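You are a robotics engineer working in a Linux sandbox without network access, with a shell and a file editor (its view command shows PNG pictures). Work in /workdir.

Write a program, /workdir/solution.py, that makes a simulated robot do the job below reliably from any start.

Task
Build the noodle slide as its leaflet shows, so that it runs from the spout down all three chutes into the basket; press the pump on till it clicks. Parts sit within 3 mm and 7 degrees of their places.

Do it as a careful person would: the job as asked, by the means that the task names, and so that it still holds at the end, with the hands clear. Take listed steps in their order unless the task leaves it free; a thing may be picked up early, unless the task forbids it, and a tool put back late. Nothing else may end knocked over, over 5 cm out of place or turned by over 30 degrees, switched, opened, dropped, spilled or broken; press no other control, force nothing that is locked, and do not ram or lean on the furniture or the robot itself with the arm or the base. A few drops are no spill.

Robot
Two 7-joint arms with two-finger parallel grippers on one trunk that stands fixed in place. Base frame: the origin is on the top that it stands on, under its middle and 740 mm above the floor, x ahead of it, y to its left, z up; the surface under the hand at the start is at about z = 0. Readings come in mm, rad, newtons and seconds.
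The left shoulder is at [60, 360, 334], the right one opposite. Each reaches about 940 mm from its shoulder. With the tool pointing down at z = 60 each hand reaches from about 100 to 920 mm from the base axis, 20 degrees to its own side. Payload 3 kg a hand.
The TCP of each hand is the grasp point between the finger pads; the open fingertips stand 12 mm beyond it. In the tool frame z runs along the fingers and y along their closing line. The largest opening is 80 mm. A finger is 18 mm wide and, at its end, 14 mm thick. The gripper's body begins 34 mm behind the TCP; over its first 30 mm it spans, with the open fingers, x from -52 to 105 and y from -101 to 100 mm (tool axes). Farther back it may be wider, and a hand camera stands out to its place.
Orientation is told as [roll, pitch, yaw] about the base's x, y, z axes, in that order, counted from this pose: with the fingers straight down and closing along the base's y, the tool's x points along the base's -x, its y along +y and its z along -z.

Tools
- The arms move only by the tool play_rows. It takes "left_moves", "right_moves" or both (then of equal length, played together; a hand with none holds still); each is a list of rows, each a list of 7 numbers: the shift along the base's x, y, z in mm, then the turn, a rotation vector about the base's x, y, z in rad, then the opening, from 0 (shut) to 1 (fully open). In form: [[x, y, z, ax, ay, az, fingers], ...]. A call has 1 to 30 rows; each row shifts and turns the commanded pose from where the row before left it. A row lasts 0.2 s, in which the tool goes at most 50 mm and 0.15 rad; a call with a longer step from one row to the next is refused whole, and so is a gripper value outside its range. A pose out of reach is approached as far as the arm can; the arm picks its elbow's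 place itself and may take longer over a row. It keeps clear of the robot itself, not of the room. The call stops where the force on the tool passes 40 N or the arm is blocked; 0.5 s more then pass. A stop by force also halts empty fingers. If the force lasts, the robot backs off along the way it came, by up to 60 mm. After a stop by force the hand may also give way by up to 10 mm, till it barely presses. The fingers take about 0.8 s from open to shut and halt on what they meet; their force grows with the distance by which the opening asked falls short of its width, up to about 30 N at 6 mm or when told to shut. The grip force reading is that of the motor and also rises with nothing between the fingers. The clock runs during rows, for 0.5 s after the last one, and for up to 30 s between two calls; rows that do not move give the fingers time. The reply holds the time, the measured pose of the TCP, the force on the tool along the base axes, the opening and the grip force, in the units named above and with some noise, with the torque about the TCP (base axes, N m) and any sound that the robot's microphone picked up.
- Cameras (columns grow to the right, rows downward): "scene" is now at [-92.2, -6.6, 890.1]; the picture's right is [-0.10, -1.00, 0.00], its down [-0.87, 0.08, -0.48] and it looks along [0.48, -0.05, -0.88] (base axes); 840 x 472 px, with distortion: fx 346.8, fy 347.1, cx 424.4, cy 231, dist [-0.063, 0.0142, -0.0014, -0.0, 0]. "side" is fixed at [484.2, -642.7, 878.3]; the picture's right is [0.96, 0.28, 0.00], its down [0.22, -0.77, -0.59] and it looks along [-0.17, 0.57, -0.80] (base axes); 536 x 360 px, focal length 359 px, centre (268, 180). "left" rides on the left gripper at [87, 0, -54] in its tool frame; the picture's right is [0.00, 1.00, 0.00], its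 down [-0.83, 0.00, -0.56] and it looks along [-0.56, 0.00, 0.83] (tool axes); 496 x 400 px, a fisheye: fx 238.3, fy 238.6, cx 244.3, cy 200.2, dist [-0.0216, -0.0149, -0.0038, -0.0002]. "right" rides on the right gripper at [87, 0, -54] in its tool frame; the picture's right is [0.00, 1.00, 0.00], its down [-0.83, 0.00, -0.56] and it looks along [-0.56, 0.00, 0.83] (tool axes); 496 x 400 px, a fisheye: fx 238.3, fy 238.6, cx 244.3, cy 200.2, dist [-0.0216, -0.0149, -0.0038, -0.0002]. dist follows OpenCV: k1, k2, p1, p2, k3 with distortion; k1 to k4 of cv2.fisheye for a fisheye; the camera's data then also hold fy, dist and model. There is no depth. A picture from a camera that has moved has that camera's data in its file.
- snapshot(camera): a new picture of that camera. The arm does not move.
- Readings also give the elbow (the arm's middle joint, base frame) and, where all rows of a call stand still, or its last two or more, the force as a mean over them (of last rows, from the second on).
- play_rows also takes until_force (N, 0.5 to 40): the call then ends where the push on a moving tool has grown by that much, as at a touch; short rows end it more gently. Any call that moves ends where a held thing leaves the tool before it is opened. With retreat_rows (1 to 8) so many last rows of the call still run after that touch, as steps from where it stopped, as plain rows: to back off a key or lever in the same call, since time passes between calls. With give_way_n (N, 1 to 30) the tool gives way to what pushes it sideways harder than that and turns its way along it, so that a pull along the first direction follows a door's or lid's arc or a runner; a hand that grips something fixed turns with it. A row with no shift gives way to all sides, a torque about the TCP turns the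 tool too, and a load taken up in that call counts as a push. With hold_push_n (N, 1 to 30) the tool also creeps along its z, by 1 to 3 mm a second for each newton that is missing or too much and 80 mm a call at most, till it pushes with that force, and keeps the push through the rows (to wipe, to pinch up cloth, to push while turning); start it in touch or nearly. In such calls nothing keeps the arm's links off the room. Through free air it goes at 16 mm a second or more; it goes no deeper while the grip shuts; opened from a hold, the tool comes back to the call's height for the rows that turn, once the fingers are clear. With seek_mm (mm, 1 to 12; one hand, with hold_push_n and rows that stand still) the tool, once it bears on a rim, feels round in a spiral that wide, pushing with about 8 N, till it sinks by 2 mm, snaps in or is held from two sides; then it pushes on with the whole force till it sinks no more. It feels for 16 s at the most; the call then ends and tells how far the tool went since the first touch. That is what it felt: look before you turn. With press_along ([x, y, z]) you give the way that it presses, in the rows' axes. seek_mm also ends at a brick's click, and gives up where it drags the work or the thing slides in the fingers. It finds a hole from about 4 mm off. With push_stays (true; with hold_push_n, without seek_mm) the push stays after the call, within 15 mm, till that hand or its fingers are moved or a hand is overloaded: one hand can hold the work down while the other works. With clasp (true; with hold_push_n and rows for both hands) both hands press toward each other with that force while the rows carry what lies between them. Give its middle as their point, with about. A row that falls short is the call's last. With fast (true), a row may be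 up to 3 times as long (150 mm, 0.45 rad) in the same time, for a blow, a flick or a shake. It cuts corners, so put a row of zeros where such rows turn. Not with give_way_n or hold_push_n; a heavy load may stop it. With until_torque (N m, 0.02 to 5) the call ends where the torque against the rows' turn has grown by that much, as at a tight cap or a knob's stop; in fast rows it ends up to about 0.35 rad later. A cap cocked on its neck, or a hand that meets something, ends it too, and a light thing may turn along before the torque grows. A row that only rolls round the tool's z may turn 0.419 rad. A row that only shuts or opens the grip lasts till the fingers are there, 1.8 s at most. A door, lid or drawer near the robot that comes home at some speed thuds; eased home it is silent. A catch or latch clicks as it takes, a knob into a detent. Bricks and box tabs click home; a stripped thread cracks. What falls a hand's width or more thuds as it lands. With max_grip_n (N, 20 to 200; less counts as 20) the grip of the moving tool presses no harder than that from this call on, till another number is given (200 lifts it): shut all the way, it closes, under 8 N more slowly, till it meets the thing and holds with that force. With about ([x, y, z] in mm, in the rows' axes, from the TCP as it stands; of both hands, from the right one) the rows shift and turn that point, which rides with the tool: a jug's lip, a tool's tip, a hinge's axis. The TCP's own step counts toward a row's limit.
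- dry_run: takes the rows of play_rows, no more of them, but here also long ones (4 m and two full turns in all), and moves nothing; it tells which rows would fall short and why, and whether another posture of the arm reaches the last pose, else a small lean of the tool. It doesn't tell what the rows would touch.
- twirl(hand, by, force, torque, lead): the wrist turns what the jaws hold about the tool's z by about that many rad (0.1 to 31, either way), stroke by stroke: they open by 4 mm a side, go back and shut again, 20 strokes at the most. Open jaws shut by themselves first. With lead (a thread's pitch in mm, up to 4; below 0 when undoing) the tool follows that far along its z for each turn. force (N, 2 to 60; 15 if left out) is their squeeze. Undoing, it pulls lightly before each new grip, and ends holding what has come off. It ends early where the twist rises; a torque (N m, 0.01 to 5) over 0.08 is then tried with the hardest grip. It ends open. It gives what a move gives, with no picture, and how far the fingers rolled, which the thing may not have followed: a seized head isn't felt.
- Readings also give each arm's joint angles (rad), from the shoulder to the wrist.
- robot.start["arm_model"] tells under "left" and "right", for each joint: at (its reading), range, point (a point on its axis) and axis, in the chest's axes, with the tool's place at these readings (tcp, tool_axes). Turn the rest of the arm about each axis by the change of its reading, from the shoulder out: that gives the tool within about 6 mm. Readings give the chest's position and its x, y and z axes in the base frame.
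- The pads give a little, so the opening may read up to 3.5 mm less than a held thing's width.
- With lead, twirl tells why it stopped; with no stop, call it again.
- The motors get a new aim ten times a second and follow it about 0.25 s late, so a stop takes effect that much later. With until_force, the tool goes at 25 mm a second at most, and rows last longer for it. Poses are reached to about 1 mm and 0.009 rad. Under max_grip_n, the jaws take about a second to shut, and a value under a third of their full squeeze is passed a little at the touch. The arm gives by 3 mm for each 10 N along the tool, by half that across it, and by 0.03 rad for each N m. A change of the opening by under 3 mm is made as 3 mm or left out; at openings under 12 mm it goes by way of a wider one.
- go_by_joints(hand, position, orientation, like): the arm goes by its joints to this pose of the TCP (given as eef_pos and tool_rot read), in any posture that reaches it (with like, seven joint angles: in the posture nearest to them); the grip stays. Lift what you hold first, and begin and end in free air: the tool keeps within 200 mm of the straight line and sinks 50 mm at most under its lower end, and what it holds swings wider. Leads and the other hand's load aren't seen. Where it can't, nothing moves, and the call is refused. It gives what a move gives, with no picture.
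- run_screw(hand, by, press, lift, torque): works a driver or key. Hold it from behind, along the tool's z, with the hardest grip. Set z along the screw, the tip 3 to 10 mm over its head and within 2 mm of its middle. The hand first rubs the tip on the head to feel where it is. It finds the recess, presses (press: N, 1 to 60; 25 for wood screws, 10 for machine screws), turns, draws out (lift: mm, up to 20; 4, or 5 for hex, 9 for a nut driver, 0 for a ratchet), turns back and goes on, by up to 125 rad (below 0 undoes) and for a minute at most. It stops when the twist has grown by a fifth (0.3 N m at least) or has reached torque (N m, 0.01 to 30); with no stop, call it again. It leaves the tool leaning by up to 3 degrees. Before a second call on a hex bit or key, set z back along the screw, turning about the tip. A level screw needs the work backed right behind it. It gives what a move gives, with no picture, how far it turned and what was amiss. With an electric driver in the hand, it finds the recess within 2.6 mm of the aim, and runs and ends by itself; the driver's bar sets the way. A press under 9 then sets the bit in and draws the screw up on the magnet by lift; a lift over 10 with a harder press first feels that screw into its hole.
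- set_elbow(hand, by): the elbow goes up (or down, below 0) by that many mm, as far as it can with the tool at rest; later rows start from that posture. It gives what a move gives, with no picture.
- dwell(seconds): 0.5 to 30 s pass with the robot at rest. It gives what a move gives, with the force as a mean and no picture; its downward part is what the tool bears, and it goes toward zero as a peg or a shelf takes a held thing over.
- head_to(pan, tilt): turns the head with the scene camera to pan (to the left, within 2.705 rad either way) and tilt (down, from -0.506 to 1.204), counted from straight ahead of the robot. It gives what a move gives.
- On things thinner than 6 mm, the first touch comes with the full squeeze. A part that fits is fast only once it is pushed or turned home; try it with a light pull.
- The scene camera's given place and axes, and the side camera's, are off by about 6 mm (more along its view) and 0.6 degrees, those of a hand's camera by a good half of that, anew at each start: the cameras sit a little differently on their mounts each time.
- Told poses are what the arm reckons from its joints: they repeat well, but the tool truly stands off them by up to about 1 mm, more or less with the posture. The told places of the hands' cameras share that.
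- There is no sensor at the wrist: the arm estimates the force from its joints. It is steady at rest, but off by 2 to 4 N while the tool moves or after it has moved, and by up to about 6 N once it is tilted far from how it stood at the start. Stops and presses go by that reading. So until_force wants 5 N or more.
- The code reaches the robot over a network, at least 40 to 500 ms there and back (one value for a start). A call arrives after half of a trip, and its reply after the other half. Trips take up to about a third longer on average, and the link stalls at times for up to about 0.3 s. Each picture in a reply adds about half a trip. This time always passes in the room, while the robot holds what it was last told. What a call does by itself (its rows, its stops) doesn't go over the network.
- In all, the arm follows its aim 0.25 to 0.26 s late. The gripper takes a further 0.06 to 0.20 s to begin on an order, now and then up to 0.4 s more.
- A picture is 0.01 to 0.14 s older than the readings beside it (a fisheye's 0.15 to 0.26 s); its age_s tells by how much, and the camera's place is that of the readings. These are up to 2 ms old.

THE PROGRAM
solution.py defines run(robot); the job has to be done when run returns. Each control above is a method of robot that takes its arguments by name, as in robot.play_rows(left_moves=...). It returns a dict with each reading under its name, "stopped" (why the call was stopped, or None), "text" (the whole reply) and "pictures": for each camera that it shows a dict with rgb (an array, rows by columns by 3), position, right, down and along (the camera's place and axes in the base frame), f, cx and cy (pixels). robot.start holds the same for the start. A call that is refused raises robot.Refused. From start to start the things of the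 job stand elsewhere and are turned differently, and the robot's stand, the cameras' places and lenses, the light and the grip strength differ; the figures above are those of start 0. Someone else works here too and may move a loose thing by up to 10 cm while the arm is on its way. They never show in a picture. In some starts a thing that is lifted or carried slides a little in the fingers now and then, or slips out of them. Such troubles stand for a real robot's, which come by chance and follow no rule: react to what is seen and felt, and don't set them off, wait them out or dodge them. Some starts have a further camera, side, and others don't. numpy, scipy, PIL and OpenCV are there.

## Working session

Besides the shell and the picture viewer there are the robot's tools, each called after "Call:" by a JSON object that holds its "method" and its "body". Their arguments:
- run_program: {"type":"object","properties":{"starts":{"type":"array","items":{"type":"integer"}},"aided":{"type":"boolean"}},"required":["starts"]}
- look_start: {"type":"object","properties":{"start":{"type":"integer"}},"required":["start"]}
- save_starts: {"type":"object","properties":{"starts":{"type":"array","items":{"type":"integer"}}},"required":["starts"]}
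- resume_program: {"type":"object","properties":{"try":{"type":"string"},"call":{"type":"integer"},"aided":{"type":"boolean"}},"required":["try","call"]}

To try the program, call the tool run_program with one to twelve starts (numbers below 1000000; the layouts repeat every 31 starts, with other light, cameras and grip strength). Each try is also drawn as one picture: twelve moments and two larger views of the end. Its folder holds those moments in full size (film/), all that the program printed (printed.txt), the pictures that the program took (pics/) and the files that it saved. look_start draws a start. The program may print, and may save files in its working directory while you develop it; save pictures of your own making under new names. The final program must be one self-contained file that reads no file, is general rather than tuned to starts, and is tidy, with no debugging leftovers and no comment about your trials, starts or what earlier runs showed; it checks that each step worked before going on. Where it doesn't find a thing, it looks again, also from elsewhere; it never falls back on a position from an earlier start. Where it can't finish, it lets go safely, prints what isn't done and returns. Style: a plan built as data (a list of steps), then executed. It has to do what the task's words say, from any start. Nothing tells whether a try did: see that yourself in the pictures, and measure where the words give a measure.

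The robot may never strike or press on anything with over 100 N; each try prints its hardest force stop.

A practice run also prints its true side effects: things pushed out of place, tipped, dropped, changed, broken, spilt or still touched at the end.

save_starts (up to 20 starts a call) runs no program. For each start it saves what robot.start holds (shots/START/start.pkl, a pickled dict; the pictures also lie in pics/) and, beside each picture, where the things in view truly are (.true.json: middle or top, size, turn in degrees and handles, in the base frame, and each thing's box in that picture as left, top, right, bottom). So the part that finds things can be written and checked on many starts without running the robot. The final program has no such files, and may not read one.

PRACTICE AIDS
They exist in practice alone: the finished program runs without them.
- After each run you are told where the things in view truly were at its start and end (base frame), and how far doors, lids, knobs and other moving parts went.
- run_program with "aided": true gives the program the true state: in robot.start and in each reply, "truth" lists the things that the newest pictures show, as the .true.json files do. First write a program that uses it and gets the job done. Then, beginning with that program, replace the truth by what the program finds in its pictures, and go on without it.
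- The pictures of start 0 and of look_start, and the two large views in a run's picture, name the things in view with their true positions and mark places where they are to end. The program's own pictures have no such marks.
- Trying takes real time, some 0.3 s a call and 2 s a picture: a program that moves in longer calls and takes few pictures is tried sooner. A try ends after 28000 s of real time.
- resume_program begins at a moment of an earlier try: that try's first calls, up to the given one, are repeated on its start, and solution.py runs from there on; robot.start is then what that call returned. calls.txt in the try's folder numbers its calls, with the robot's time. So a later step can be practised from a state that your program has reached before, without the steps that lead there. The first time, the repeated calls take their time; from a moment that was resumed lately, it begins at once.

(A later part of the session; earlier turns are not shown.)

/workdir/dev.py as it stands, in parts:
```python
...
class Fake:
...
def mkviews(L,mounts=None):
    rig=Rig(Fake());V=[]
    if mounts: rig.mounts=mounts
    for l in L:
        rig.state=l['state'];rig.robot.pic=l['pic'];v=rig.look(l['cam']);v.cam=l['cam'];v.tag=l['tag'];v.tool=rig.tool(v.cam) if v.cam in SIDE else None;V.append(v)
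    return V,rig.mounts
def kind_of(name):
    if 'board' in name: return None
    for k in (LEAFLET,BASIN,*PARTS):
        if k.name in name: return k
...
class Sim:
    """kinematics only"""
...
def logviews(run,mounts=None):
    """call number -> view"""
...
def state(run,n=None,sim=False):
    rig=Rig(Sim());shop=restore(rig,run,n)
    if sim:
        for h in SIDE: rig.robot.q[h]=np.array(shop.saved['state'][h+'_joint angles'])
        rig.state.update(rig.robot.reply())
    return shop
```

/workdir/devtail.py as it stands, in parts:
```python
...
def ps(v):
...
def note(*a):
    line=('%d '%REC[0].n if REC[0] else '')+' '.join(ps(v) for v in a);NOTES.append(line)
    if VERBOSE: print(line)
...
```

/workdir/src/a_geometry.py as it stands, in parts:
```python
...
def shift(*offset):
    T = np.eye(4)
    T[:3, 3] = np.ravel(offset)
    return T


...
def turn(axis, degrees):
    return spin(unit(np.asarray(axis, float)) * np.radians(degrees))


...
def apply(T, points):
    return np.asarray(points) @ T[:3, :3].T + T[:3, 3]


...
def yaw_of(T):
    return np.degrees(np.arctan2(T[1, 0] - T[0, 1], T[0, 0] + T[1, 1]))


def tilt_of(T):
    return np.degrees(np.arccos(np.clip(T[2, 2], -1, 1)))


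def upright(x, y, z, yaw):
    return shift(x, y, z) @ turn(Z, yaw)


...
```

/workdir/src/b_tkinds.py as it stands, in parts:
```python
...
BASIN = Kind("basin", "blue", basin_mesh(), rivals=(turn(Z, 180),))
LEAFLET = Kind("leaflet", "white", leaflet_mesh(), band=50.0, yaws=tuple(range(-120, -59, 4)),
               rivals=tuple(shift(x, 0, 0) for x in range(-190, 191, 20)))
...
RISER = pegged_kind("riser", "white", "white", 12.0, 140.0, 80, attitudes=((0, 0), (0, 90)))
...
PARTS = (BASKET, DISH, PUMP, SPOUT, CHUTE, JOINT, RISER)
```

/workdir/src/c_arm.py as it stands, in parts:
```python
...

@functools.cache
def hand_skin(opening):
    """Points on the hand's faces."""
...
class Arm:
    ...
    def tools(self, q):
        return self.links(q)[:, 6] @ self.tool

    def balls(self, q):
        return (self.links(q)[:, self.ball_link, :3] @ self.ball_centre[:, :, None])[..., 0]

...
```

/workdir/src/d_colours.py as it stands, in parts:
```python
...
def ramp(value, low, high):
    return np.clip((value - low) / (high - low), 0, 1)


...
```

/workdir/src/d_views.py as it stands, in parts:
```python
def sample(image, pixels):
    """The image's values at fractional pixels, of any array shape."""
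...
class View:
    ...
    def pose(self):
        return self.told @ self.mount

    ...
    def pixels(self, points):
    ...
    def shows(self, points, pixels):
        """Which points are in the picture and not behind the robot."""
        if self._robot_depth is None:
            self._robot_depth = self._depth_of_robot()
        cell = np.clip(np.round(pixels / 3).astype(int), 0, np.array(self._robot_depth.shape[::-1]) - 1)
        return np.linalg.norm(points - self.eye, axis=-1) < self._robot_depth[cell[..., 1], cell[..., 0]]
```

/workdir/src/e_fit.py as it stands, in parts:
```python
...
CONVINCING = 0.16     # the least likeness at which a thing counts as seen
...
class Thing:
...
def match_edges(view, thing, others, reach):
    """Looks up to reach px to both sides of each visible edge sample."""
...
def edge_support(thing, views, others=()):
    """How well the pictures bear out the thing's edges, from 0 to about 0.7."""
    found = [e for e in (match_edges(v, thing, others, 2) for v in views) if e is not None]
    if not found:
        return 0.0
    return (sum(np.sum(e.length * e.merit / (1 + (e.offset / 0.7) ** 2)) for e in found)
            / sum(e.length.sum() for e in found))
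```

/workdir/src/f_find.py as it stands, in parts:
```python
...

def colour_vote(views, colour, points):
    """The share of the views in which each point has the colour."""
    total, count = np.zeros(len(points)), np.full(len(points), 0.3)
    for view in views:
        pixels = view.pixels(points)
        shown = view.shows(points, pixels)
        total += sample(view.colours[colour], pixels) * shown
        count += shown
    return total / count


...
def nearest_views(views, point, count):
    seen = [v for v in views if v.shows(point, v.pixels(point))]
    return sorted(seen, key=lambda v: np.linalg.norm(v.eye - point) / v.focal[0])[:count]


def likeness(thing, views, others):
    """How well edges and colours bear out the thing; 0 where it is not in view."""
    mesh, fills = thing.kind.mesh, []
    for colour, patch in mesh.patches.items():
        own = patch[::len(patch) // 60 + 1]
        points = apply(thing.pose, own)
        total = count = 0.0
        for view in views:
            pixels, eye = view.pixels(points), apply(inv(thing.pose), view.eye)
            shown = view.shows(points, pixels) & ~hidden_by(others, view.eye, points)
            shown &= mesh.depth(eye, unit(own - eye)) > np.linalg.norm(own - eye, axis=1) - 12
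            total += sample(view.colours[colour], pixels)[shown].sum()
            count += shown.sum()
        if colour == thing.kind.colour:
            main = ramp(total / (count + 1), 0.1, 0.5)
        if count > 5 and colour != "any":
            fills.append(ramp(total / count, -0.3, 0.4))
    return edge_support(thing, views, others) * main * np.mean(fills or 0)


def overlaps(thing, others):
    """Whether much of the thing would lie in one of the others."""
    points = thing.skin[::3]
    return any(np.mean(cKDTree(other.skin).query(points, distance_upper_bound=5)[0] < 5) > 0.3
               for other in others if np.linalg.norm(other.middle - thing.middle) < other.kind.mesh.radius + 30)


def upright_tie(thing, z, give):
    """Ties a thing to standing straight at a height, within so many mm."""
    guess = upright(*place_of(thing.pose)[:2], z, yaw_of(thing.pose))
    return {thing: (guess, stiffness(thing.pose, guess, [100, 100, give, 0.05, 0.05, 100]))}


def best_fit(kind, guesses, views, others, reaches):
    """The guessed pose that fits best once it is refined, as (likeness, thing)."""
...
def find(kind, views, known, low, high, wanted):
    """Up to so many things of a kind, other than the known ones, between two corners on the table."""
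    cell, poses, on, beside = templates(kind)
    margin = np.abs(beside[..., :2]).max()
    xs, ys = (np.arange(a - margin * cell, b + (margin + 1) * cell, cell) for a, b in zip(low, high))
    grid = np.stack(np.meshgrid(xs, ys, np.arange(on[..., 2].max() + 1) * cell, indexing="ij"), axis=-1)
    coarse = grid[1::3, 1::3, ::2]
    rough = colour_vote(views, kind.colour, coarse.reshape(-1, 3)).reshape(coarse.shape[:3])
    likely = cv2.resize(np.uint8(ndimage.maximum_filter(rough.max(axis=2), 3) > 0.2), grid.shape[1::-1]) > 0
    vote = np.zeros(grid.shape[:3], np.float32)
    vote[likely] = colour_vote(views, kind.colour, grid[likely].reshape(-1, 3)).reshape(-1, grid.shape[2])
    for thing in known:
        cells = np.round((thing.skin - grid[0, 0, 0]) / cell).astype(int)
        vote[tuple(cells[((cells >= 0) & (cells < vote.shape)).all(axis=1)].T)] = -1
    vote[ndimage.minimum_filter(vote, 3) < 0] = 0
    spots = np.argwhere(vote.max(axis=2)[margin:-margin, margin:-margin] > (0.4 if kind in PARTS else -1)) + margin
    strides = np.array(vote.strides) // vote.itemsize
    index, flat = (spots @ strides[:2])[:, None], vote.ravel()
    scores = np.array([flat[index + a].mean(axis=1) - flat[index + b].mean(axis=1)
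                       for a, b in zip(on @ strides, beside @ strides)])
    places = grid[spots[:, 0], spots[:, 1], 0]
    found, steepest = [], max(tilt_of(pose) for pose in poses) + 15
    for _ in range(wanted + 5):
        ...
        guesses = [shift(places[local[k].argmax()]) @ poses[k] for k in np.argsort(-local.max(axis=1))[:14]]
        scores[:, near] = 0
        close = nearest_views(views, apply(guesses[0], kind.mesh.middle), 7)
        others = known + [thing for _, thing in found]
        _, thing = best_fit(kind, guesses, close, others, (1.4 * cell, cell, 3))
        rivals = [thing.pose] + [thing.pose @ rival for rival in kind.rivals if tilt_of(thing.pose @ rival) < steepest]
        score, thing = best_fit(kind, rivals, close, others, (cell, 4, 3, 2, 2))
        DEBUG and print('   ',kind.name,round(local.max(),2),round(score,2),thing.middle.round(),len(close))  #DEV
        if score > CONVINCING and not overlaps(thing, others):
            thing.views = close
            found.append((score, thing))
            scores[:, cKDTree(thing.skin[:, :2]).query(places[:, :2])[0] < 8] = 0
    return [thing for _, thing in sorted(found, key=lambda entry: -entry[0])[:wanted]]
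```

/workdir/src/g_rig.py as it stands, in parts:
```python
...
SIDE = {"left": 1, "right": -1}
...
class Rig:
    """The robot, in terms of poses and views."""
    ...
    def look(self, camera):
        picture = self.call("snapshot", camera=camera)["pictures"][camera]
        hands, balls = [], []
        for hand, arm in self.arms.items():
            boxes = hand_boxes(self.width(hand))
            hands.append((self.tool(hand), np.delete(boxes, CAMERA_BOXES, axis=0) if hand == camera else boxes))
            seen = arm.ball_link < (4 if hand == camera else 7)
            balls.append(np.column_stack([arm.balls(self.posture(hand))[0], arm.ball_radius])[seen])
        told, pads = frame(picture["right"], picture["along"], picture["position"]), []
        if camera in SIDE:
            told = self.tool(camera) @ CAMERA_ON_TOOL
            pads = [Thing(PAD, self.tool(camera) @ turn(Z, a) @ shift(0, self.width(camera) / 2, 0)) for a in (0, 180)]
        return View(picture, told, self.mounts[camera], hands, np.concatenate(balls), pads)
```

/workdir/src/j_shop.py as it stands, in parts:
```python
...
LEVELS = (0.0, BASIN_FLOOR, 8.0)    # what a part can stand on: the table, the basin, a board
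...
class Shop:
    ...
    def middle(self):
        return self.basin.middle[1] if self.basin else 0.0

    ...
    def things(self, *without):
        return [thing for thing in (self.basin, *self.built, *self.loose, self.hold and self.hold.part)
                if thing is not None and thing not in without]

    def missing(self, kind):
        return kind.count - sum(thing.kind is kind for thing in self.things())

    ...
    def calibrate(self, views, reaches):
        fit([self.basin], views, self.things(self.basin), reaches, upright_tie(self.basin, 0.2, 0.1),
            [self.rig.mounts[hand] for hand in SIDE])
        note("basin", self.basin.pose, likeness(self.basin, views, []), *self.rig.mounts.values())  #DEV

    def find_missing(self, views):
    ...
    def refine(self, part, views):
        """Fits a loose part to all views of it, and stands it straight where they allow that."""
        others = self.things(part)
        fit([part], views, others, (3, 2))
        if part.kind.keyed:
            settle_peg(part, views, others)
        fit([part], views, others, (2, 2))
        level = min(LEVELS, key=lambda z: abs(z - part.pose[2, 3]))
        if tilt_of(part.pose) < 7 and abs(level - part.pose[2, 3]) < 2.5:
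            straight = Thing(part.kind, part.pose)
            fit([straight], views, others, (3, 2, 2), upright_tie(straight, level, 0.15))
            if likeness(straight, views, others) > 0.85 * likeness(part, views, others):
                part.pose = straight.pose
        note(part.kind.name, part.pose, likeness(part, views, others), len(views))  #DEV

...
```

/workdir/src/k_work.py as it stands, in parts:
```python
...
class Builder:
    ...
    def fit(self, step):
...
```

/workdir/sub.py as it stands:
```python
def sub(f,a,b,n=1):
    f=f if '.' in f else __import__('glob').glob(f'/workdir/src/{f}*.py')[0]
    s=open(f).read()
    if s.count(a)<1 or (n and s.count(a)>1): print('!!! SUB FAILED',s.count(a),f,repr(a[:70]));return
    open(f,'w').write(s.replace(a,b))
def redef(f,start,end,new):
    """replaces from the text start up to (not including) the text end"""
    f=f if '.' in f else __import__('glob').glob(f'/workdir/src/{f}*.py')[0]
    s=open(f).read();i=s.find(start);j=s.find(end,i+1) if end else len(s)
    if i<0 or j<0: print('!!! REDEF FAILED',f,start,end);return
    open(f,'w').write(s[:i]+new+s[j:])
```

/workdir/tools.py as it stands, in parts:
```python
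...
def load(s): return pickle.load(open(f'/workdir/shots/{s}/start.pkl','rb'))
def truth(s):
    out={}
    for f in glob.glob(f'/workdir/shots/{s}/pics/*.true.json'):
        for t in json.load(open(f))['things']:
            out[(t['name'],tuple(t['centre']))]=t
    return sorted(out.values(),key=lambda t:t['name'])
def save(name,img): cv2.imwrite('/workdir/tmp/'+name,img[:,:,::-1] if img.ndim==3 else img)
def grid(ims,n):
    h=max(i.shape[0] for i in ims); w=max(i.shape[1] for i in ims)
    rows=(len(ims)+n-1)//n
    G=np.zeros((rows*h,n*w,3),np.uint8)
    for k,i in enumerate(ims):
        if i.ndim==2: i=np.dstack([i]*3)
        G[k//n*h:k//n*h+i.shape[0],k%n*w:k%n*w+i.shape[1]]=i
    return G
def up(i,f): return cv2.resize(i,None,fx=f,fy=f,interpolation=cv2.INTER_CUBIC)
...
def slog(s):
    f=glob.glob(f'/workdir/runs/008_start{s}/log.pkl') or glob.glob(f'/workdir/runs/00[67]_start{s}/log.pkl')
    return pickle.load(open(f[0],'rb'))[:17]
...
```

```bash
cd /workdir && grep -n -v "^[0-9]*    " runs/018*/notes.txt | sed -n 1,200p | cut -c1-170 | awk 'NR<=30 || (NR>52 && NR<110)'
```

```text
1:49 basin (322.2 92.5 0.2 y-84.8 t0.0) 0.34 <0.0 0.0 0.0|0.0 0.0 0.0> <-1.6 -1.9 -0.5|-0.2 -0.2 -0.2> <-0.1 -2.8 -0.4|-0.1 0.0 0.1>
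2:49 basket (484.0 -157.2 4.1 y-89.9 t0.0) 0.27 7
3:49 dish (460.8 -242.5 7.9 y115.7 t0.0) 0.26 7
4:49 pump (311.8 -355.1 28.0 y24.4 t89.9) 0.39 7
5:49 spout (331.9 529.9 8.0 y173.8 t0.0) 0.38 7
6:49 chute (341.4 377.0 8.2 y-83.3 t0.0) 0.41 7
7:49 chute (228.8 397.2 8.2 y-109.7 t0.0) 0.41 7
8:49 chute (478.3 399.6 8.2 y-89.6 t0.0) 0.40 7
9:49 joint (273.2 -272.4 7.9 y-11.4 t0.0) 0.37 7
10:49 joint (205.4 -315.3 7.9 y-107.5 t0.0) 0.35 7
11:49 joint (219.2 -218.3 7.9 y17.1 t0.0) 0.35 7
12:49 joint (265.2 -338.3 7.9 y-73.3 t0.0) 0.35 7
13:49 joint (373.1 -129.9 7.9 y86.5 t0.0) 0.35 7
14:49 joint (210.7 -103.1 5.2 y-92.0 t11.7) 0.21 7
15:49 riser (571.1 156.1 12.1 y103.4 t90.3) 0.44 7
16:49 basin (322.2 92.5 0.2 y-84.8 t0.0) 0.34 <0.0 0.0 0.0|0.0 0.0 0.0> <-1.6 -1.9 -0.5|-0.2 -0.2 -0.2> <-0.1 -2.8 -0.3|-0.1 0.0 0.1>
17:49 STEP fit dish (red post) 0
18:49 pick right (460.8 -242.5 7.9 y115.7 t0.0) (460.8 -242.5 43.4 y115.7 t0.0) 0.00
20:52 dish (461.2 -243.0 7.8 y117.9 t0.0) 0.33 6
25:62 deliver right (327.2 122.8 70.1 y-140.4 t0.8)
31:73 STEP fit basket (ring) 0
32:73 pick right (484.0 -157.2 4.1 y-89.9 t0.0) (515.6 -175.3 45.1 y60.1 t12.5) 12.50
34:78 TROUBLE the basket is not where it was
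36:90 basket (481.0 -157.3 7.9 y-130.2 t0.0) 0.33 4
37:90 STEP fit basket (ring) 0
38:90 pick right (481.0 -157.3 7.9 y-130.2 t0.0) (508.8 -180.9 48.9 y49.8 t12.5) 12.50
40:92 basket (480.9 -157.3 7.9 y-130.3 t0.0) 0.34 5
43:97 deliver right (282.6 183.4 46.9 y124.8 t15.5)
49:105 STEP fit pump (black post) 0
50:105 pick right (311.8 -355.1 28.0 y24.4 t89.9) (346.1 -339.0 29.5 y25.1 t44.9) 45.00
102:191 TROUBLE go_by_joints was refused: it found no way there; nothing moved
103:202 STEP fit chute (first green post) 1
104:202 pick right (341.4 377.0 8.2 y-83.3 t0.0) (343.7 357.2 49.8 y96.7 t5.0) 5.00
106:205 chute (341.7 376.7 8.1 y-83.1 t0.0) 0.33 6
109:210 deliver right (253.1 71.9 122.7 y-84.1 t13.4)
115:218 STEP fit joint (second green post) 0
116:218 pick left (204.3 -232.1 8.1 y-172.2 t0.0) (204.3 -232.1 43.6 y-172.2 t0.0) 0.00
119:223 joint (204.2 -231.7 7.9 y-171.2 t0.0) 0.35 6
122:228 deliver left (347.6 4.3 71.2 y-172.2 t0.4)
128:239 STEP fit joint (second green post) 1
129:239 pick left (245.5 -296.6 8.0 y153.6 t0.0) (245.5 -296.6 43.5 y93.6 t0.0) 0.00
131:241 joint (245.6 -296.4 8.2 y152.5 t0.0) 0.37 6
133:244 TROUBLE the fingers did not get hold of the joint
134:257 gone joint (210.7 -103.1 5.2 y-92.0 t11.7)
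135:257 joint (221.5 -119.0 8.0 y5.8 t0.0) 0.38 4
136:257 doubted dish (327.5 125.3 35.9 y-174.0 t0.0)
137:257 STEP fit joint (second green post) 1
138:257 pick left (221.5 -119.0 8.0 y5.8 t0.0) (221.5 -119.0 43.5 y-159.2 t0.0) 0.00
140:261 joint (221.1 -118.1 7.9 y8.8 t0.0) 0.33 5
143:266 deliver left (347.5 6.0 112.6 y-159.3 t0.2)
150:276 STEP fit chute (second green post) 2
151:276 pick left (478.3 399.6 8.2 y-89.6 t0.0) (478.3 399.6 51.4 y-89.6 t5.0) 5.00
153:281 chute (478.2 400.3 8.0 y-89.6 t0.0) 0.42 6
156:286 deliver left (347.1 5.5 163.7 y-173.0 t5.3)
162:297 STEP fit joint (third green post) 0
163:297 pick left (245.6 -296.4 8.2 y152.5 t0.0) (245.6 -296.4 43.7 y-102.5 t0.0) 0.00
165:300 joint (245.5 -296.2 8.0 y152.3 t0.0) 0.34 6
168:305 deliver left (392.5 96.3 70.0 y-69.7 t0.5)
176:318 STEP fit joint (third green post) 1
177:318 pick left (169.6 -323.9 8.0 y60.4 t0.0) (170.1 -323.8 43.4 y-164.6 t15.0) 15.00
179:320 joint (169.3 -323.5 7.9 y60.3 t0.0) 0.34 4
181:323 TROUBLE the fingers did not get hold of the joint
182:334 STEP fit joint (third green post) 1
183:334 pick left (169.3 -323.5 7.9 y60.3 t0.0) (170.3 -323.7 43.1 y165.3 t30.0) 30.00
185:336 joint (169.3 -323.4 8.0 y60.6 t0.0) 0.33 5
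187:339 TROUBLE the fingers did not get hold of the joint
188:352 STEP fit joint (third green post) 1
189:352 pick left (169.3 -323.4 8.0 y60.6 t0.0) (170.3 -323.4 43.2 y-179.4 t30.0) 30.00
191:354 joint (169.4 -323.3 8.0 y60.5 t0.0) 0.33 6
193:357 TROUBLE the fingers did not get hold of the joint
194:372 STEP fit joint (third green post) 1
195:372 pick left (169.4 -323.3 8.0 y60.5 t0.0) (169.8 -322.4 43.3 y-119.4 t30.0) 30.00
197:376 joint (169.3 -323.2 8.0 y61.0 t0.0) 0.34 6
199:379 TROUBLE the fingers did not get hold of the joint
201:393 doubted basket (254.0 163.5 3.6 y-55.3 t0.0)
202:393 basket (226.7 184.3 42.5 y-13.1 t84.9) 0.30 1
203:393 STEP fit basket (ring) 0
204:393 TROUBLE no basket can be taken
205:404 STEP fit basket (ring) 0
206:404 TROUBLE no basket can be taken
207:416 STEP fit basket (ring) 0
208:416 TROUBLE no basket can be taken
209:426 STEP fit basket (ring) 0
210:426 TROUBLE no basket can be taken
211:437 STEP fit basket (ring) 0
212:437 TROUBLE no basket can be taken
213:449 STEP fit basket (ring) 0
```

```bash
cd /workdir && export OMP_NUM_THREADS=1 OPENBLAS_NUM_THREADS=1 && cat > t35.py <<'E'
from dev import *
def draw(v,things,scale=1):
    im=v.rgb.astype('u1').copy()
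    im=up(im,scale) if scale!=1 else im
    for t in things:
        e=match_edges(v,t,[o for o in things if o is not t],2)
        if e is None: continue
        for p in v.pixels(e.points):
            cv2.circle(im,tuple(int(round((c+.5)*scale-.5)) for c in p),0,(255,0,255),-1)
    return im
if __name__=='__main__':
    shop=state('018',49);print([(t.kind.name,ps(t.pose)) for t in shop.loose if t.kind in(LEAFLET,RISER)])
    V=logviews('018',shop.rig.mounts);V={k:v for k,v in V.items() if k<=49};print(list(V))
    r=[t for t in shop.loose if t.kind is RISER][0]
    vs=nearest_views(list(V.values()),r.middle,4)
    save('a.png',grid([draw(v,shop.things()) for v in vs],2))
E
python t35.py
```

```text
[('leaflet', '(650.8 49.1 0.0 y-93.8 t0.0)'), ('riser', '(571.1 156.1 12.1 y103.4 t90.3)')]
[6, 8, 12, 14, 18, 20, 22, 26, 31, 33, 37, 41, 43, 47, 49]
```

View /workdir/tmp/a.png

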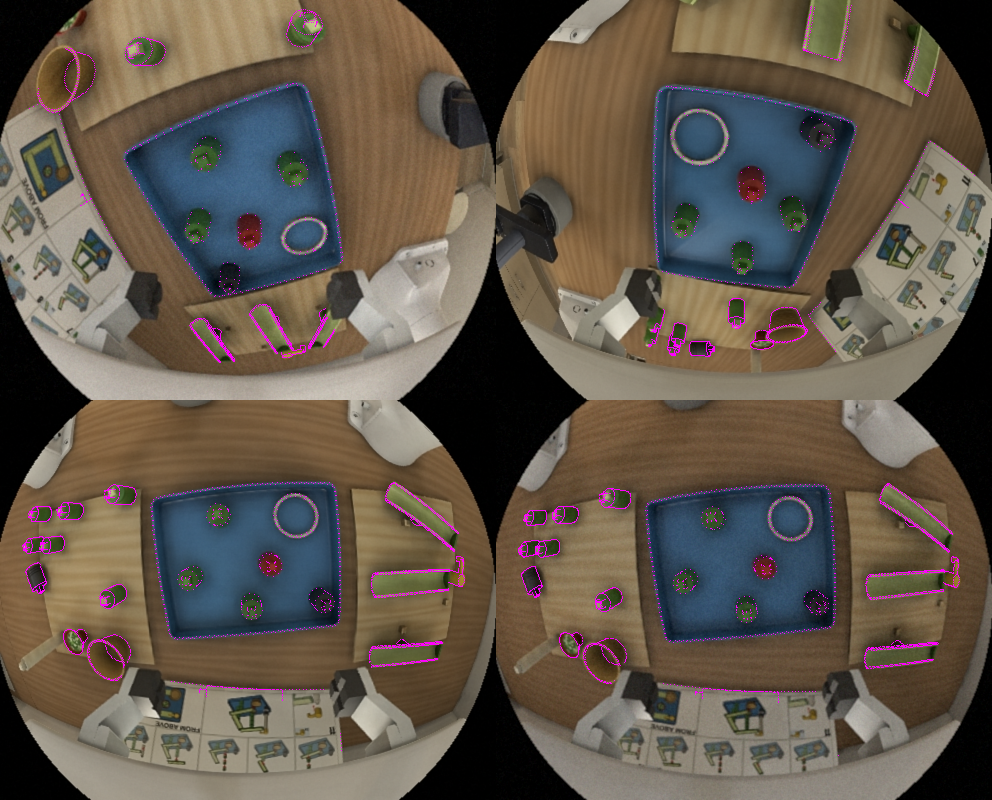

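```bash
cd /workdir && export OMP_NUM_THREADS=1 OPENBLAS_NUM_THREADS=1 && cat > t36.py <<'E'
from t35 import *
import dev
shop=state('018',49)
V=logviews('018',shop.rig.mounts);V=[v for k,v in V.items() if k<=49 and v.cam!='scene']
r=[t for t in shop.loose if t.kind is RISER][0];shop.loose.remove(r)
t=Thing(RISER,upright(465,-305,8,0));vs=nearest_views(V,t.middle,7)
fit([t],vs,shop.things(),(4,3,2,2));print(ps(t.pose),likeness(t,vs,shop.things()),edge_support(t,vs,shop.things()))
ims=[]
for v in vs:
    c=v.pixels(t.middle).astype(int);a=np.pad(v.rgb.astype('u1'),((70,70),(70,70),(0,0)))[c[1]:c[1]+140,c[0]:c[0]+140];b=np.pad((v.colours['white']*255).astype('u1'),70)[c[1]:c[1]+140,c[0]:c[0]+140]
    ims.append(np.vstack([a,np.dstack([b]*3)]))
save('a.png',up(grid(ims,7),1.2))
dev.DEBUG=True
find(RISER,V,shop.things(),(60,-470),(680,650),1)
E
python t36.py
```

```text
(465.4 -305.1 8.3 y0.5 t0.0) 0.30218142595138475 0.30218142595138475
    riser 0.37 0.19 [ 95. 308.  12.] 7
    riser 0.36 0.2 [  83. -298.   10.] 4
    riser 0.34 0.0 [ 105. -395.   16.] 0
    riser 0.33 0.44 [567.  96.  13.] 7
```

View /workdir/tmp/a.png

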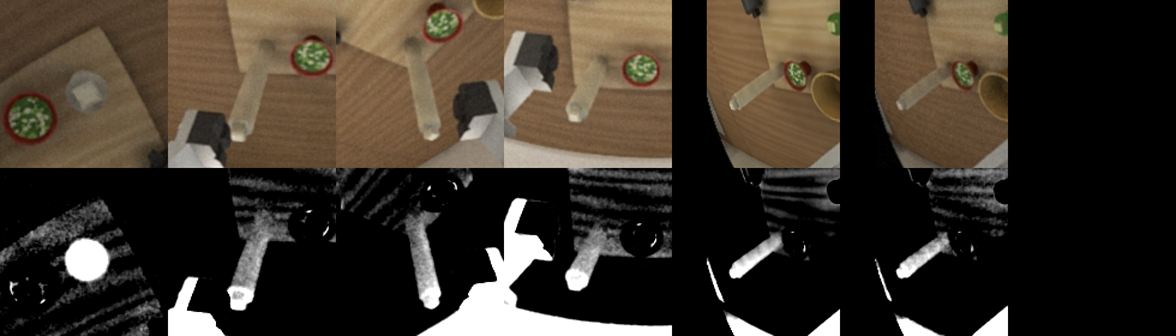

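```bash
cd /workdir && export OMP_NUM_THREADS=1 OPENBLAS_NUM_THREADS=1 && python - <<'E'
from sub import *
sub('g_rig','''        hands, balls = [], []
        for hand, arm in self.arms.items():
''','''        hands, balls = [], [[[0, 0, 10, 60]]]       # the foot of the head's stand, and then the arms
        for hand, arm in self.arms.items():
            balls.append([[arm.shoulder[0] - back, arm.shoulder[1], 0, 88] for back in (0, 50, 100)])
''')
sub('f_find','''        cells = np.round((thing.skin - grid[0, 0, 0]) / cell).astype(int)
        vote[tuple(cells[((cells >= 0) & (cells < vote.shape)).all(axis=1)].T)] = -1
''','''        axes = 2 if thing.kind is LEAFLET else 3        # nothing lies under the leaflet
        cells = np.round((thing.skin - grid[0, 0, 0]) / cell).astype(int)[:, :axes]
        vote[tuple(cells[((cells >= 0) & (cells < vote.shape[:axes])).all(axis=1)].T)] = -1
''')
sub('f_find','main = ramp(total / (count + 1), 0.1, 0.5)','main = ramp(total / (count + 4), 0.1, 0.5)')
sub('f_find','''        if score > CONVINCING and not overlaps(thing, others):
''','''        if score > CONVINCING and len(close) >= min(2, len(views)) and not overlaps(thing, others):
''')
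redef('j_shop','''        level = min(LEVELS, key=lambda z: abs(z - part.pose[2, 3]))''','''        note(part.kind.name, part.pose, likeness(part''','''        least, middle = 0.85 * likeness(part, views, others), part.middle
        for level in LEVELS if tilt_of(part.pose) < 20 and part.pose[2, 3] < 16 else ():
            straight = Thing(part.kind, upright(*middle[:2], level, yaw_of(part.pose)) @ shift(*-part.kind.mesh.middle[:2], 0))
            fit([straight], views, others, (4, 3, 2, 2), upright_tie(straight, level, 0.15))
            if (score := likeness(straight, views, others)) > least:
                least, part.pose = score, straight.pose
''')
E
cat > t37.py <<'E'
# offline survey on logged pictures
from dev import *
def surveyviews(run):
    if isinstance(run,int): V,M=mkviews(tools.slog(run));return V,M
    rig=Rig(Fake());V=logviews(run,rig.mounts);n=min(pickle.load(open(glob.glob(f'runs/{run}*/states.pkl')[0],'rb'))[0])
    return [v for k,v in V.items() if k<=n],rig.mounts
def offsurvey(run):
    V,M=surveyviews(run);shop=Shop(Rig(Sim()));shop.rig.mounts=M
    scene=[v for v in V if v.cam=='scene'][-1];views=[v for v in V if v.cam in SIDE]
    shop.basin=find(BASIN,[scene],[],(200,-300),(520,450),1)[0]
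    shop.basin=best_fit(BASIN,[shop.basin.pose,shop.basin.pose@turn(Z,180)],views,[],(14,10,7,5))[1]
    shop.calibrate(views,(12,9,7,5,4,3,2,2));shop.find_missing(views);shop.calibrate(views,(3,2,2))
    return shop,views
def compare(shop,s):
    T=tools.truth(s%31);out=[]
    for t in shop.loose:
        c=[np.array(x['centre']) for x in T if kind_of(x['name']) is t.kind];C=apply(t.pose,t.kind.mesh.corners);m=(C.min(0)+C.max(0))/2
        d=min(np.linalg.norm(x-m) for x in c);L=likeness(t,t.views,shop.things(t))
        out.append('%s%s%.2f'%(t.kind.name[:2],'' if d<6 else '[off %.0f]'%d,L)+('' if tilt_of(t.pose)<1 else '/t%.0f'%tilt_of(t.pose)))
    return ' '.join(out)+' missing '+str([k.name for k in (LEAFLET,*PARTS) if shop.missing(k)])
if __name__=='__main__':
  for run,s in eval(sys.argv[1]):
    t0=time.process_time();shop,views=offsurvey(run);print(run,compare(shop,s),'%.0fs'%(time.process_time()-t0),flush=True)
E
(python t37.py "[('018',36),(0,0),(3,3),(6,6),(9,9),(14,14)]" > tmp/p1.txt 2>&1 &  python t37.py "[(18,18),(21,21),(23,23),(24,24),(30,30)]" > tmp/p2.txt 2>&1; wait; cat tmp/p1.txt tmp/p2.txt)
```

```text
018 le[off 20]0.56 ba0.30 di0.25 pu0.39/t90 sp0.38 ch0.41 ch0.41 ch0.39 jo0.36 jo0.35 jo0.35 jo0.35 jo0.35 jo0.32 ri[off 509]0.34/t90 missing [] 32s
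Traceback (most recent call last):
  File "/workdir/t37.py", line 23, in <module>
    t0=time.process_time();shop,views=offsurvey(run);print(run,compare(shop,s),'%.0fs'%(time.process_time()-t0),flush=True)
                                                               ~~~~~~~^^^^^^^^
  File "/workdir/t37.py", line 18, in compare
    d=min(np.linalg.norm(x-m) for x in c);L=likeness(t,t.views,shop.things(t))
ValueError: min() iterable argument is empty
18 le[off 20]0.66 ba0.29 di0.38 pu[off 7]0.39/t91 sp0.39 ch0.45 ch0.44 ch0.42 jo0.39 jo0.39 jo0.36 jo0.35 jo0.29/t90 jo0.33/t90 ri0.33 missing [] 26s
21 le[off 18]0.71 ba0.33 di[off 7]0.50/t72 pu[off 7]0.46/t90 sp0.38 ch[off 8]0.48/t82 ch0.46 ch0.43 jo0.46 jo0.45 jo0.45 jo0.40 jo0.40/t90 jo0.37/t90 ri0.42 missing [] 26s
23 le[off 19]0.67 ba0.32 di0.51 pu0.28/t111 sp0.43 ch0.48 ch0.43 ch[off 11]0.39/t73 jo0.45 jo0.44 jo0.44 jo0.40/t90 jo0.37/t90 jo0.37/t90 ri0.39 missing [] 24s
24 le[off 19]0.61 ba0.32 di0.55 pu0.43/t91 sp0.35 ch0.45 ch0.43 ch0.42 jo0.43 jo0.37/t56 jo0.36/t90 jo0.31/t90 jo0.29/t90 jo0.26/t90 ri[off 436]0.48/t90 missing [] 25s
30 le[off 19]0.50 ba0.25 di0.18 pu[off 6]0.35/t90 sp0.32 ch0.34 ch0.33 ch0.29 jo0.35 jo0.34 jo0.33 jo0.32 jo0.30/t90 jo0.31 ri0.27 missing [] 25s
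```

```bash
cd /workdir && export OMP_NUM_THREADS=1 OPENBLAS_NUM_THREADS=1 && sed -i "s/    d=min(np.linalg.norm(x-m) for x in c);/    d=min([np.linalg.norm(x-m) for x in c] or [0]);/" t37.py && cat > t38.py <<'E'
from t37 import *
from t35 import draw
import dev
ims=[]
for run in ('018',24):
    shop,views=offsurvey(run);r=[t for t in shop.loose if t.kind is RISER][0];print(ps(r.pose),ps(shop.loose[0].pose))
    vs=nearest_views(views,r.middle,3)
    for v in vs:
        c=v.pixels(r.middle).astype(int);ims.append(np.pad(draw(v,[r,shop.loose[0]],2),((200,200),(200,200),(0,0)))[2*c[1]:2*c[1]+400,2*c[0]:2*c[0]+400])
    shop.loose.remove(r);dev.DEBUG=True
    find(RISER,views,shop.things(),(60,-560),(680,650),1);dev.DEBUG=False
save('a.png',grid(ims,3))
E
python t38.py
```

```text
(578.7 263.4 11.5 y-80.7 t89.6) (650.8 49.1 0.0 y-93.8 t0.0)
    riser 0.33 0.49 [564.  41.  12.] 7
(564.7 138.1 9.7 y23.6 t89.6) (639.3 255.2 0.0 y-84.3 t0.0)
    riser 0.33 0.12 [ 535. -376.    6.] 4
    riser 0.32 0.44 [559. 201.  10.] 7
```

View /workdir/tmp/a.png

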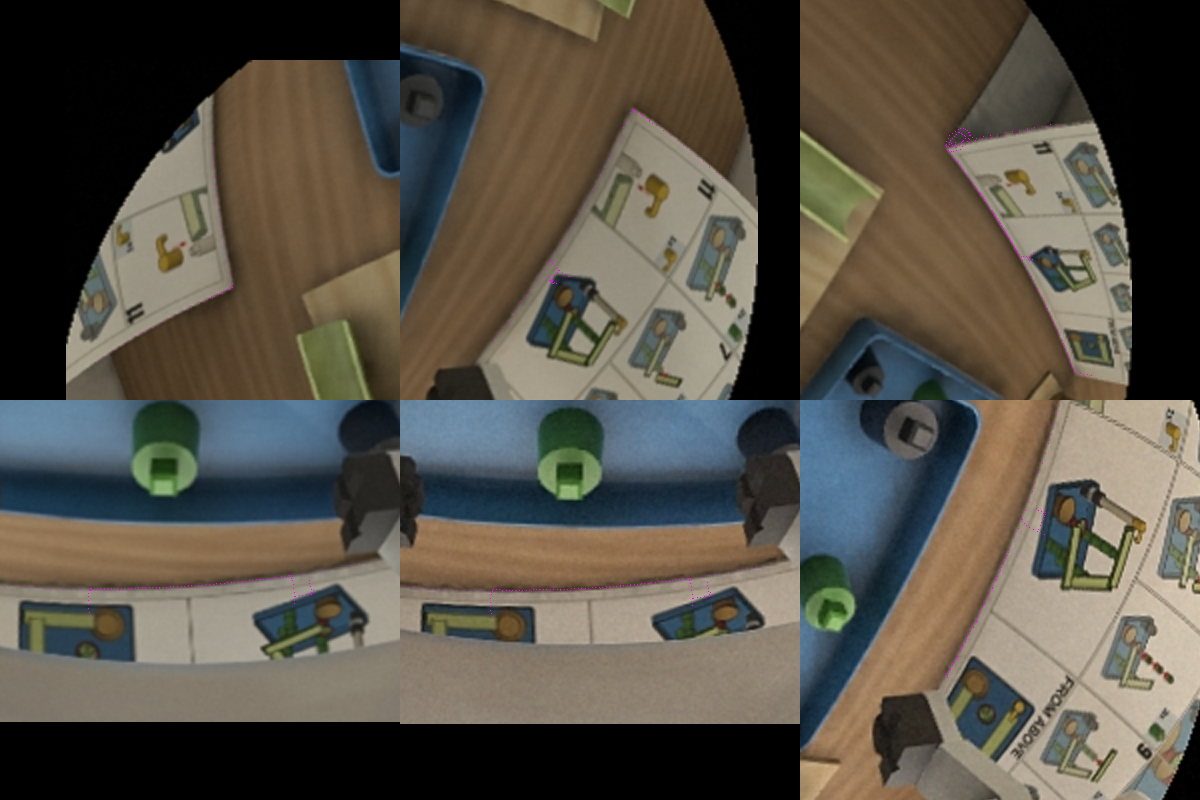

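```bash
cd /workdir && export OMP_NUM_THREADS=1 OPENBLAS_NUM_THREADS=1 && python - <<'E'
from sub import *
redef('f_find','def colour_vote','@functools.cache\ndef templates','''def colour_vote(views, colour, points, known):
    """The share of the views in which each point has the colour, leaving out what known things account for."""
    total, count = np.zeros(len(points)), np.full(len(points), 0.3)
    for view in views:
        free = np.ones(view.rgb.shape[:2], np.float32)
        for skin in (thing.skin for thing in known if thing.kind.colour == colour):
            outline = view.pixels(skin)
            outline = outline[view.shows(skin, outline)]
            if len(outline):
                cv2.fillConvexPoly(free, cv2.convexHull(np.int32(outline.round())), 0)
        pixels = view.pixels(points)
        shown = view.shows(points, pixels) * sample(free, pixels)
        total += sample(view.colours[colour], pixels) * shown
        count += shown
    return total / count


''')
sub('f_find','coarse.reshape(-1, 3))','coarse.reshape(-1, 3), known)')
sub('f_find','grid[likely].reshape(-1, 3))','grid[likely].reshape(-1, 3), known)')
redef('f_find','def overlaps','def upright_tie','''def overlaps(thing, other):
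    """Whether much of the thing would lie in the other, or under the leaflet."""
    axes = 2 if other.kind is LEAFLET else 3
    return np.mean(cKDTree(other.skin[:, :axes]).query(thing.skin[::3, :axes], distance_upper_bound=5)[0] < 5) > 0.3


''')
sub('f_find','not overlaps(thing, others):','not any(overlaps(thing, other) for other in others):')
sub('f_find','''        axes = 2 if thing.kind is LEAFLET else 3        # nothing lies under the leaflet
        cells = np.round((thing.skin - grid[0, 0, 0]) / cell).astype(int)[:, :axes]
        vote[tuple(cells[((cells >= 0) & (cells < vote.shape[:axes])).all(axis=1)].T)] = -1
''','''        cells = np.round((thing.skin - grid[0, 0, 0]) / cell).astype(int)
        vote[tuple(cells[((cells >= 0) & (cells < vote.shape)).all(axis=1)].T)] = -1
''')
E
(python t37.py "[('018',36),(0,0),(3,3),(6,6),(9,9),(14,14)]" > tmp/p1.txt 2>&1 &  python t37.py "[(18,18),(21,21),(23,23),(24,24),(30,30)]" > tmp/p2.txt 2>&1; wait; cat tmp/p1.txt tmp/p2.txt)
```

```text
018 le[off 20]0.56 ba0.30 di0.25 pu0.39/t90 sp0.38 ch0.41 ch0.41 ch0.39 jo0.36 jo0.35 jo0.35 jo0.35 jo0.35 jo0.32 ri0.30 missing [] 31s
0 le0.50 ba0.29 di0.41 pu0.40/t90 sp0.35 ch[off 7]0.42/t82 ch0.41 ch0.39 jo0.37 jo0.37 jo0.35 jo0.34 jo0.30 jo0.25/t90 ri0.33 missing [] 20s
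3 le[off 19]0.52 ba0.30 di0.47 pu[off 6]0.38/t90 sp[off 7]0.41/t91 ch0.44 ch0.41 ch0.41 jo0.42 jo0.41 jo0.39 jo0.39 jo0.36/t90 jo0.33/t90 ri0.34 missing [] 25s
6 le0.63 ba0.36 di[off 10]0.47/t69 pu0.39/t90 sp[off 8]0.44/t25 ch0.47 ch0.45 ch0.45 jo0.45 jo0.44 jo0.43/t68 jo0.39/t91 jo0.38/t90 jo0.36/t90 ri0.29 missing [] 23s
9 le[off 19]0.60 ba0.31/t14 di0.51 pu0.42/t90 sp0.41 ch0.49 ch0.42 ch0.42 jo0.45 jo0.45 jo0.44/t57 jo0.43 jo0.37/t89 jo0.35/t90 ri0.39 missing [] 21s
14 le[off 17]0.59 ba0.28 di0.42 pu0.47/t90 sp0.30 ch0.41 ch[off 9]0.33/t23 ch0.30 jo0.39 jo0.37 jo0.37 jo0.36 jo0.36 jo0.30/t56 ri0.36 missing [] 19s
18 le[off 20]0.66 ba0.29 di0.38 pu[off 7]0.39/t91 sp0.39 ch0.45 ch0.44 ch0.42 jo0.39 jo0.39 jo0.36 jo0.35 jo0.29/t90 jo0.33/t90 ri0.33 missing [] 26s
21 le[off 18]0.71 ba0.33 di[off 7]0.50/t72 pu[off 7]0.46/t90 sp0.38 ch[off 8]0.48/t82 ch0.46 ch0.43 jo0.46 jo0.45 jo0.45 jo0.40 jo0.40/t90 jo0.37/t90 ri0.42 missing [] 23s
23 le[off 19]0.67 ba0.32 di0.51 pu0.28/t111 sp0.43 ch0.48 ch0.43 ch[off 11]0.39/t73 jo0.45 jo0.44 jo0.44 jo0.40/t90 jo0.37/t90 jo0.37/t90 ri0.39 missing [] 24s
24 le[off 19]0.61 ba0.32 di0.55 pu0.43/t91 sp0.35 ch0.45 ch0.43 ch0.42 jo0.43 jo0.37/t56 jo0.36/t90 jo0.31/t90 jo0.29/t90 jo0.33/t90 ri0.36 missing [] 22s
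30 le[off 19]0.50 ba0.25 di0.18 pu[off 6]0.35/t90 sp0.32 ch0.34 ch0.33 ch0.29 jo0.35 jo0.34 jo0.33 jo0.32 jo0.30/t90 jo0.31 ri0.27 missing [] 22s
```

```bash
cd /workdir && sed -n 50,102p runs/018*/notes.txt | cut -c1-250 | grep -v "held seen\|basin seen"
```

```text
105 pick right (311.8 -355.1 28.0 y24.4 t89.9) (346.1 -339.0 29.5 y25.1 t44.9) 45.00
108    loose seen <-0.3 -1.4 -0.1|-1.3 -2.0 -0.7> 0.00 0.78
108 TROUBLE the pump is not where it was
119 gone joint joint joint joint joint (273.2 -272.4 7.9 y-11.4 t0.0) (205.4 -315.3 7.9 y-107.5 t0.0) (219.2 -218.3 7.9 y17.1 t0.0) (265.2 -338.3 7.9 y-73.3 t0.0) (373.1 -129.9 7.9 y86.5 t0.0)
119 pump (267.0 -380.5 28.6 y-1.0 t90.6) 0.35 5
119 joint (223.7 -359.5 8.0 y-171.2 t0.0) 0.40 4
119 joint (204.3 -232.1 8.1 y-172.2 t0.0) 0.40 5
119 joint (245.5 -296.6 8.0 y153.6 t0.0) 0.40 5
119 joint (169.6 -323.9 8.0 y60.4 t0.0) 0.39 3
119 joint (373.8 -179.4 8.1 y-10.4 t0.0) 0.39 5
119 STEP fit pump (black post) 0
119 effort 1
119 pick left (267.0 -380.5 28.6 y-1.0 t90.6) (278.3 -378.0 30.4 y12.7 t15.6) 75.00
125    loose seen <0.2 0.7 0.4|-0.1 -0.7 1.8> 0.32 0.82
125 pump (267.2 -380.2 28.7 y-1.4 t90.2) 0.32 6
128    gripped pump 38.80 <0.2 -0.5 -0.1|-0.1 0.2 0.1> [1.8 -2.1 -0.3]
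130 hand over (400.0 262.1 230.0 y-121.4 t45.0) (391.7 248.8 251.8 y-115.6 t45.0)
138    gripped pump 39.40 <0.8 0.8 -0.2|-0.1 -0.0 -0.2> [-1.5 0.9 1.6]
144 deliver right (386.5 207.3 76.0 y-157.5 t11.5)
151    stop: stopped in row 9 (right hand): the force on the tool changed by as much as was asked; the 
151    lowered [-0.0 0.4 9.9 -0.0 0.2 0.1] [-1.8 -0.6 1.1]
153    placed <0.3 -0.2 1.0|-0.3 0.5 0.0> 0.25 [25.0 25.0 18.0 17.0]
156    placed <0.3 0.0 -1.6|-0.5 1.4 -0.1> 0.27 [27.0 26.0 25.0 17.0]
156 STEP press pump (black post) 0
163    stop: stopped in row 17 (right hand): the force on the tool changed by as much as was asked; the
163    pressed 12 -17.17 []
164    stop: stopped in row 8 (right hand): the force on the tool changed by as much as was asked; the 
164    sound: heard snap
164    pressed 18 -17.97 ['snap']
166 STEP fit joint (first green post) 0
166 pick left (373.8 -179.4 8.1 y-10.4 t0.0) (373.8 -179.4 43.6 y-100.4 t0.0) 0.00
172    loose seen <-0.8 1.0 0.4|0.0 0.3 -2.0> 0.35 0.88
172 joint (373.5 -179.1 8.0 y-9.9 t0.0) 0.34 6
175    gripped joint 29.90 <0.1 0.1 -0.4|0.2 0.3 -0.1> [1.0 -1.7 -0.5]
177 deliver left (257.1 48.2 71.1 y-81.4 t0.2)
182    stop: stopped in row 6 (left hand): the force on the tool changed by as much as was asked; the c
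182    lowered [0.3 0.1 11.8 -0.1 -0.3 0.2] [1.1 -1.8 0.4]
184    placed <0.2 -0.0 0.7|-0.4 0.1 0.2> 0.30 [30.0 19.0 17.0 10.0]
187    placed <0.0 0.2 1.3|-0.7 -0.1 0.4> 0.34 [34.0 34.0 17.0 13.0]
187 STEP fit chute (first green post) 1
187 pick right (341.4 377.0 8.2 y-83.3 t0.0) (343.7 357.2 49.8 y96.7 t5.0) 5.00
191 REFUSED go_by_joints it found no way there; nothing moved
191 TROUBLE go_by_joints was refused: it found no way there; nothing moved
```

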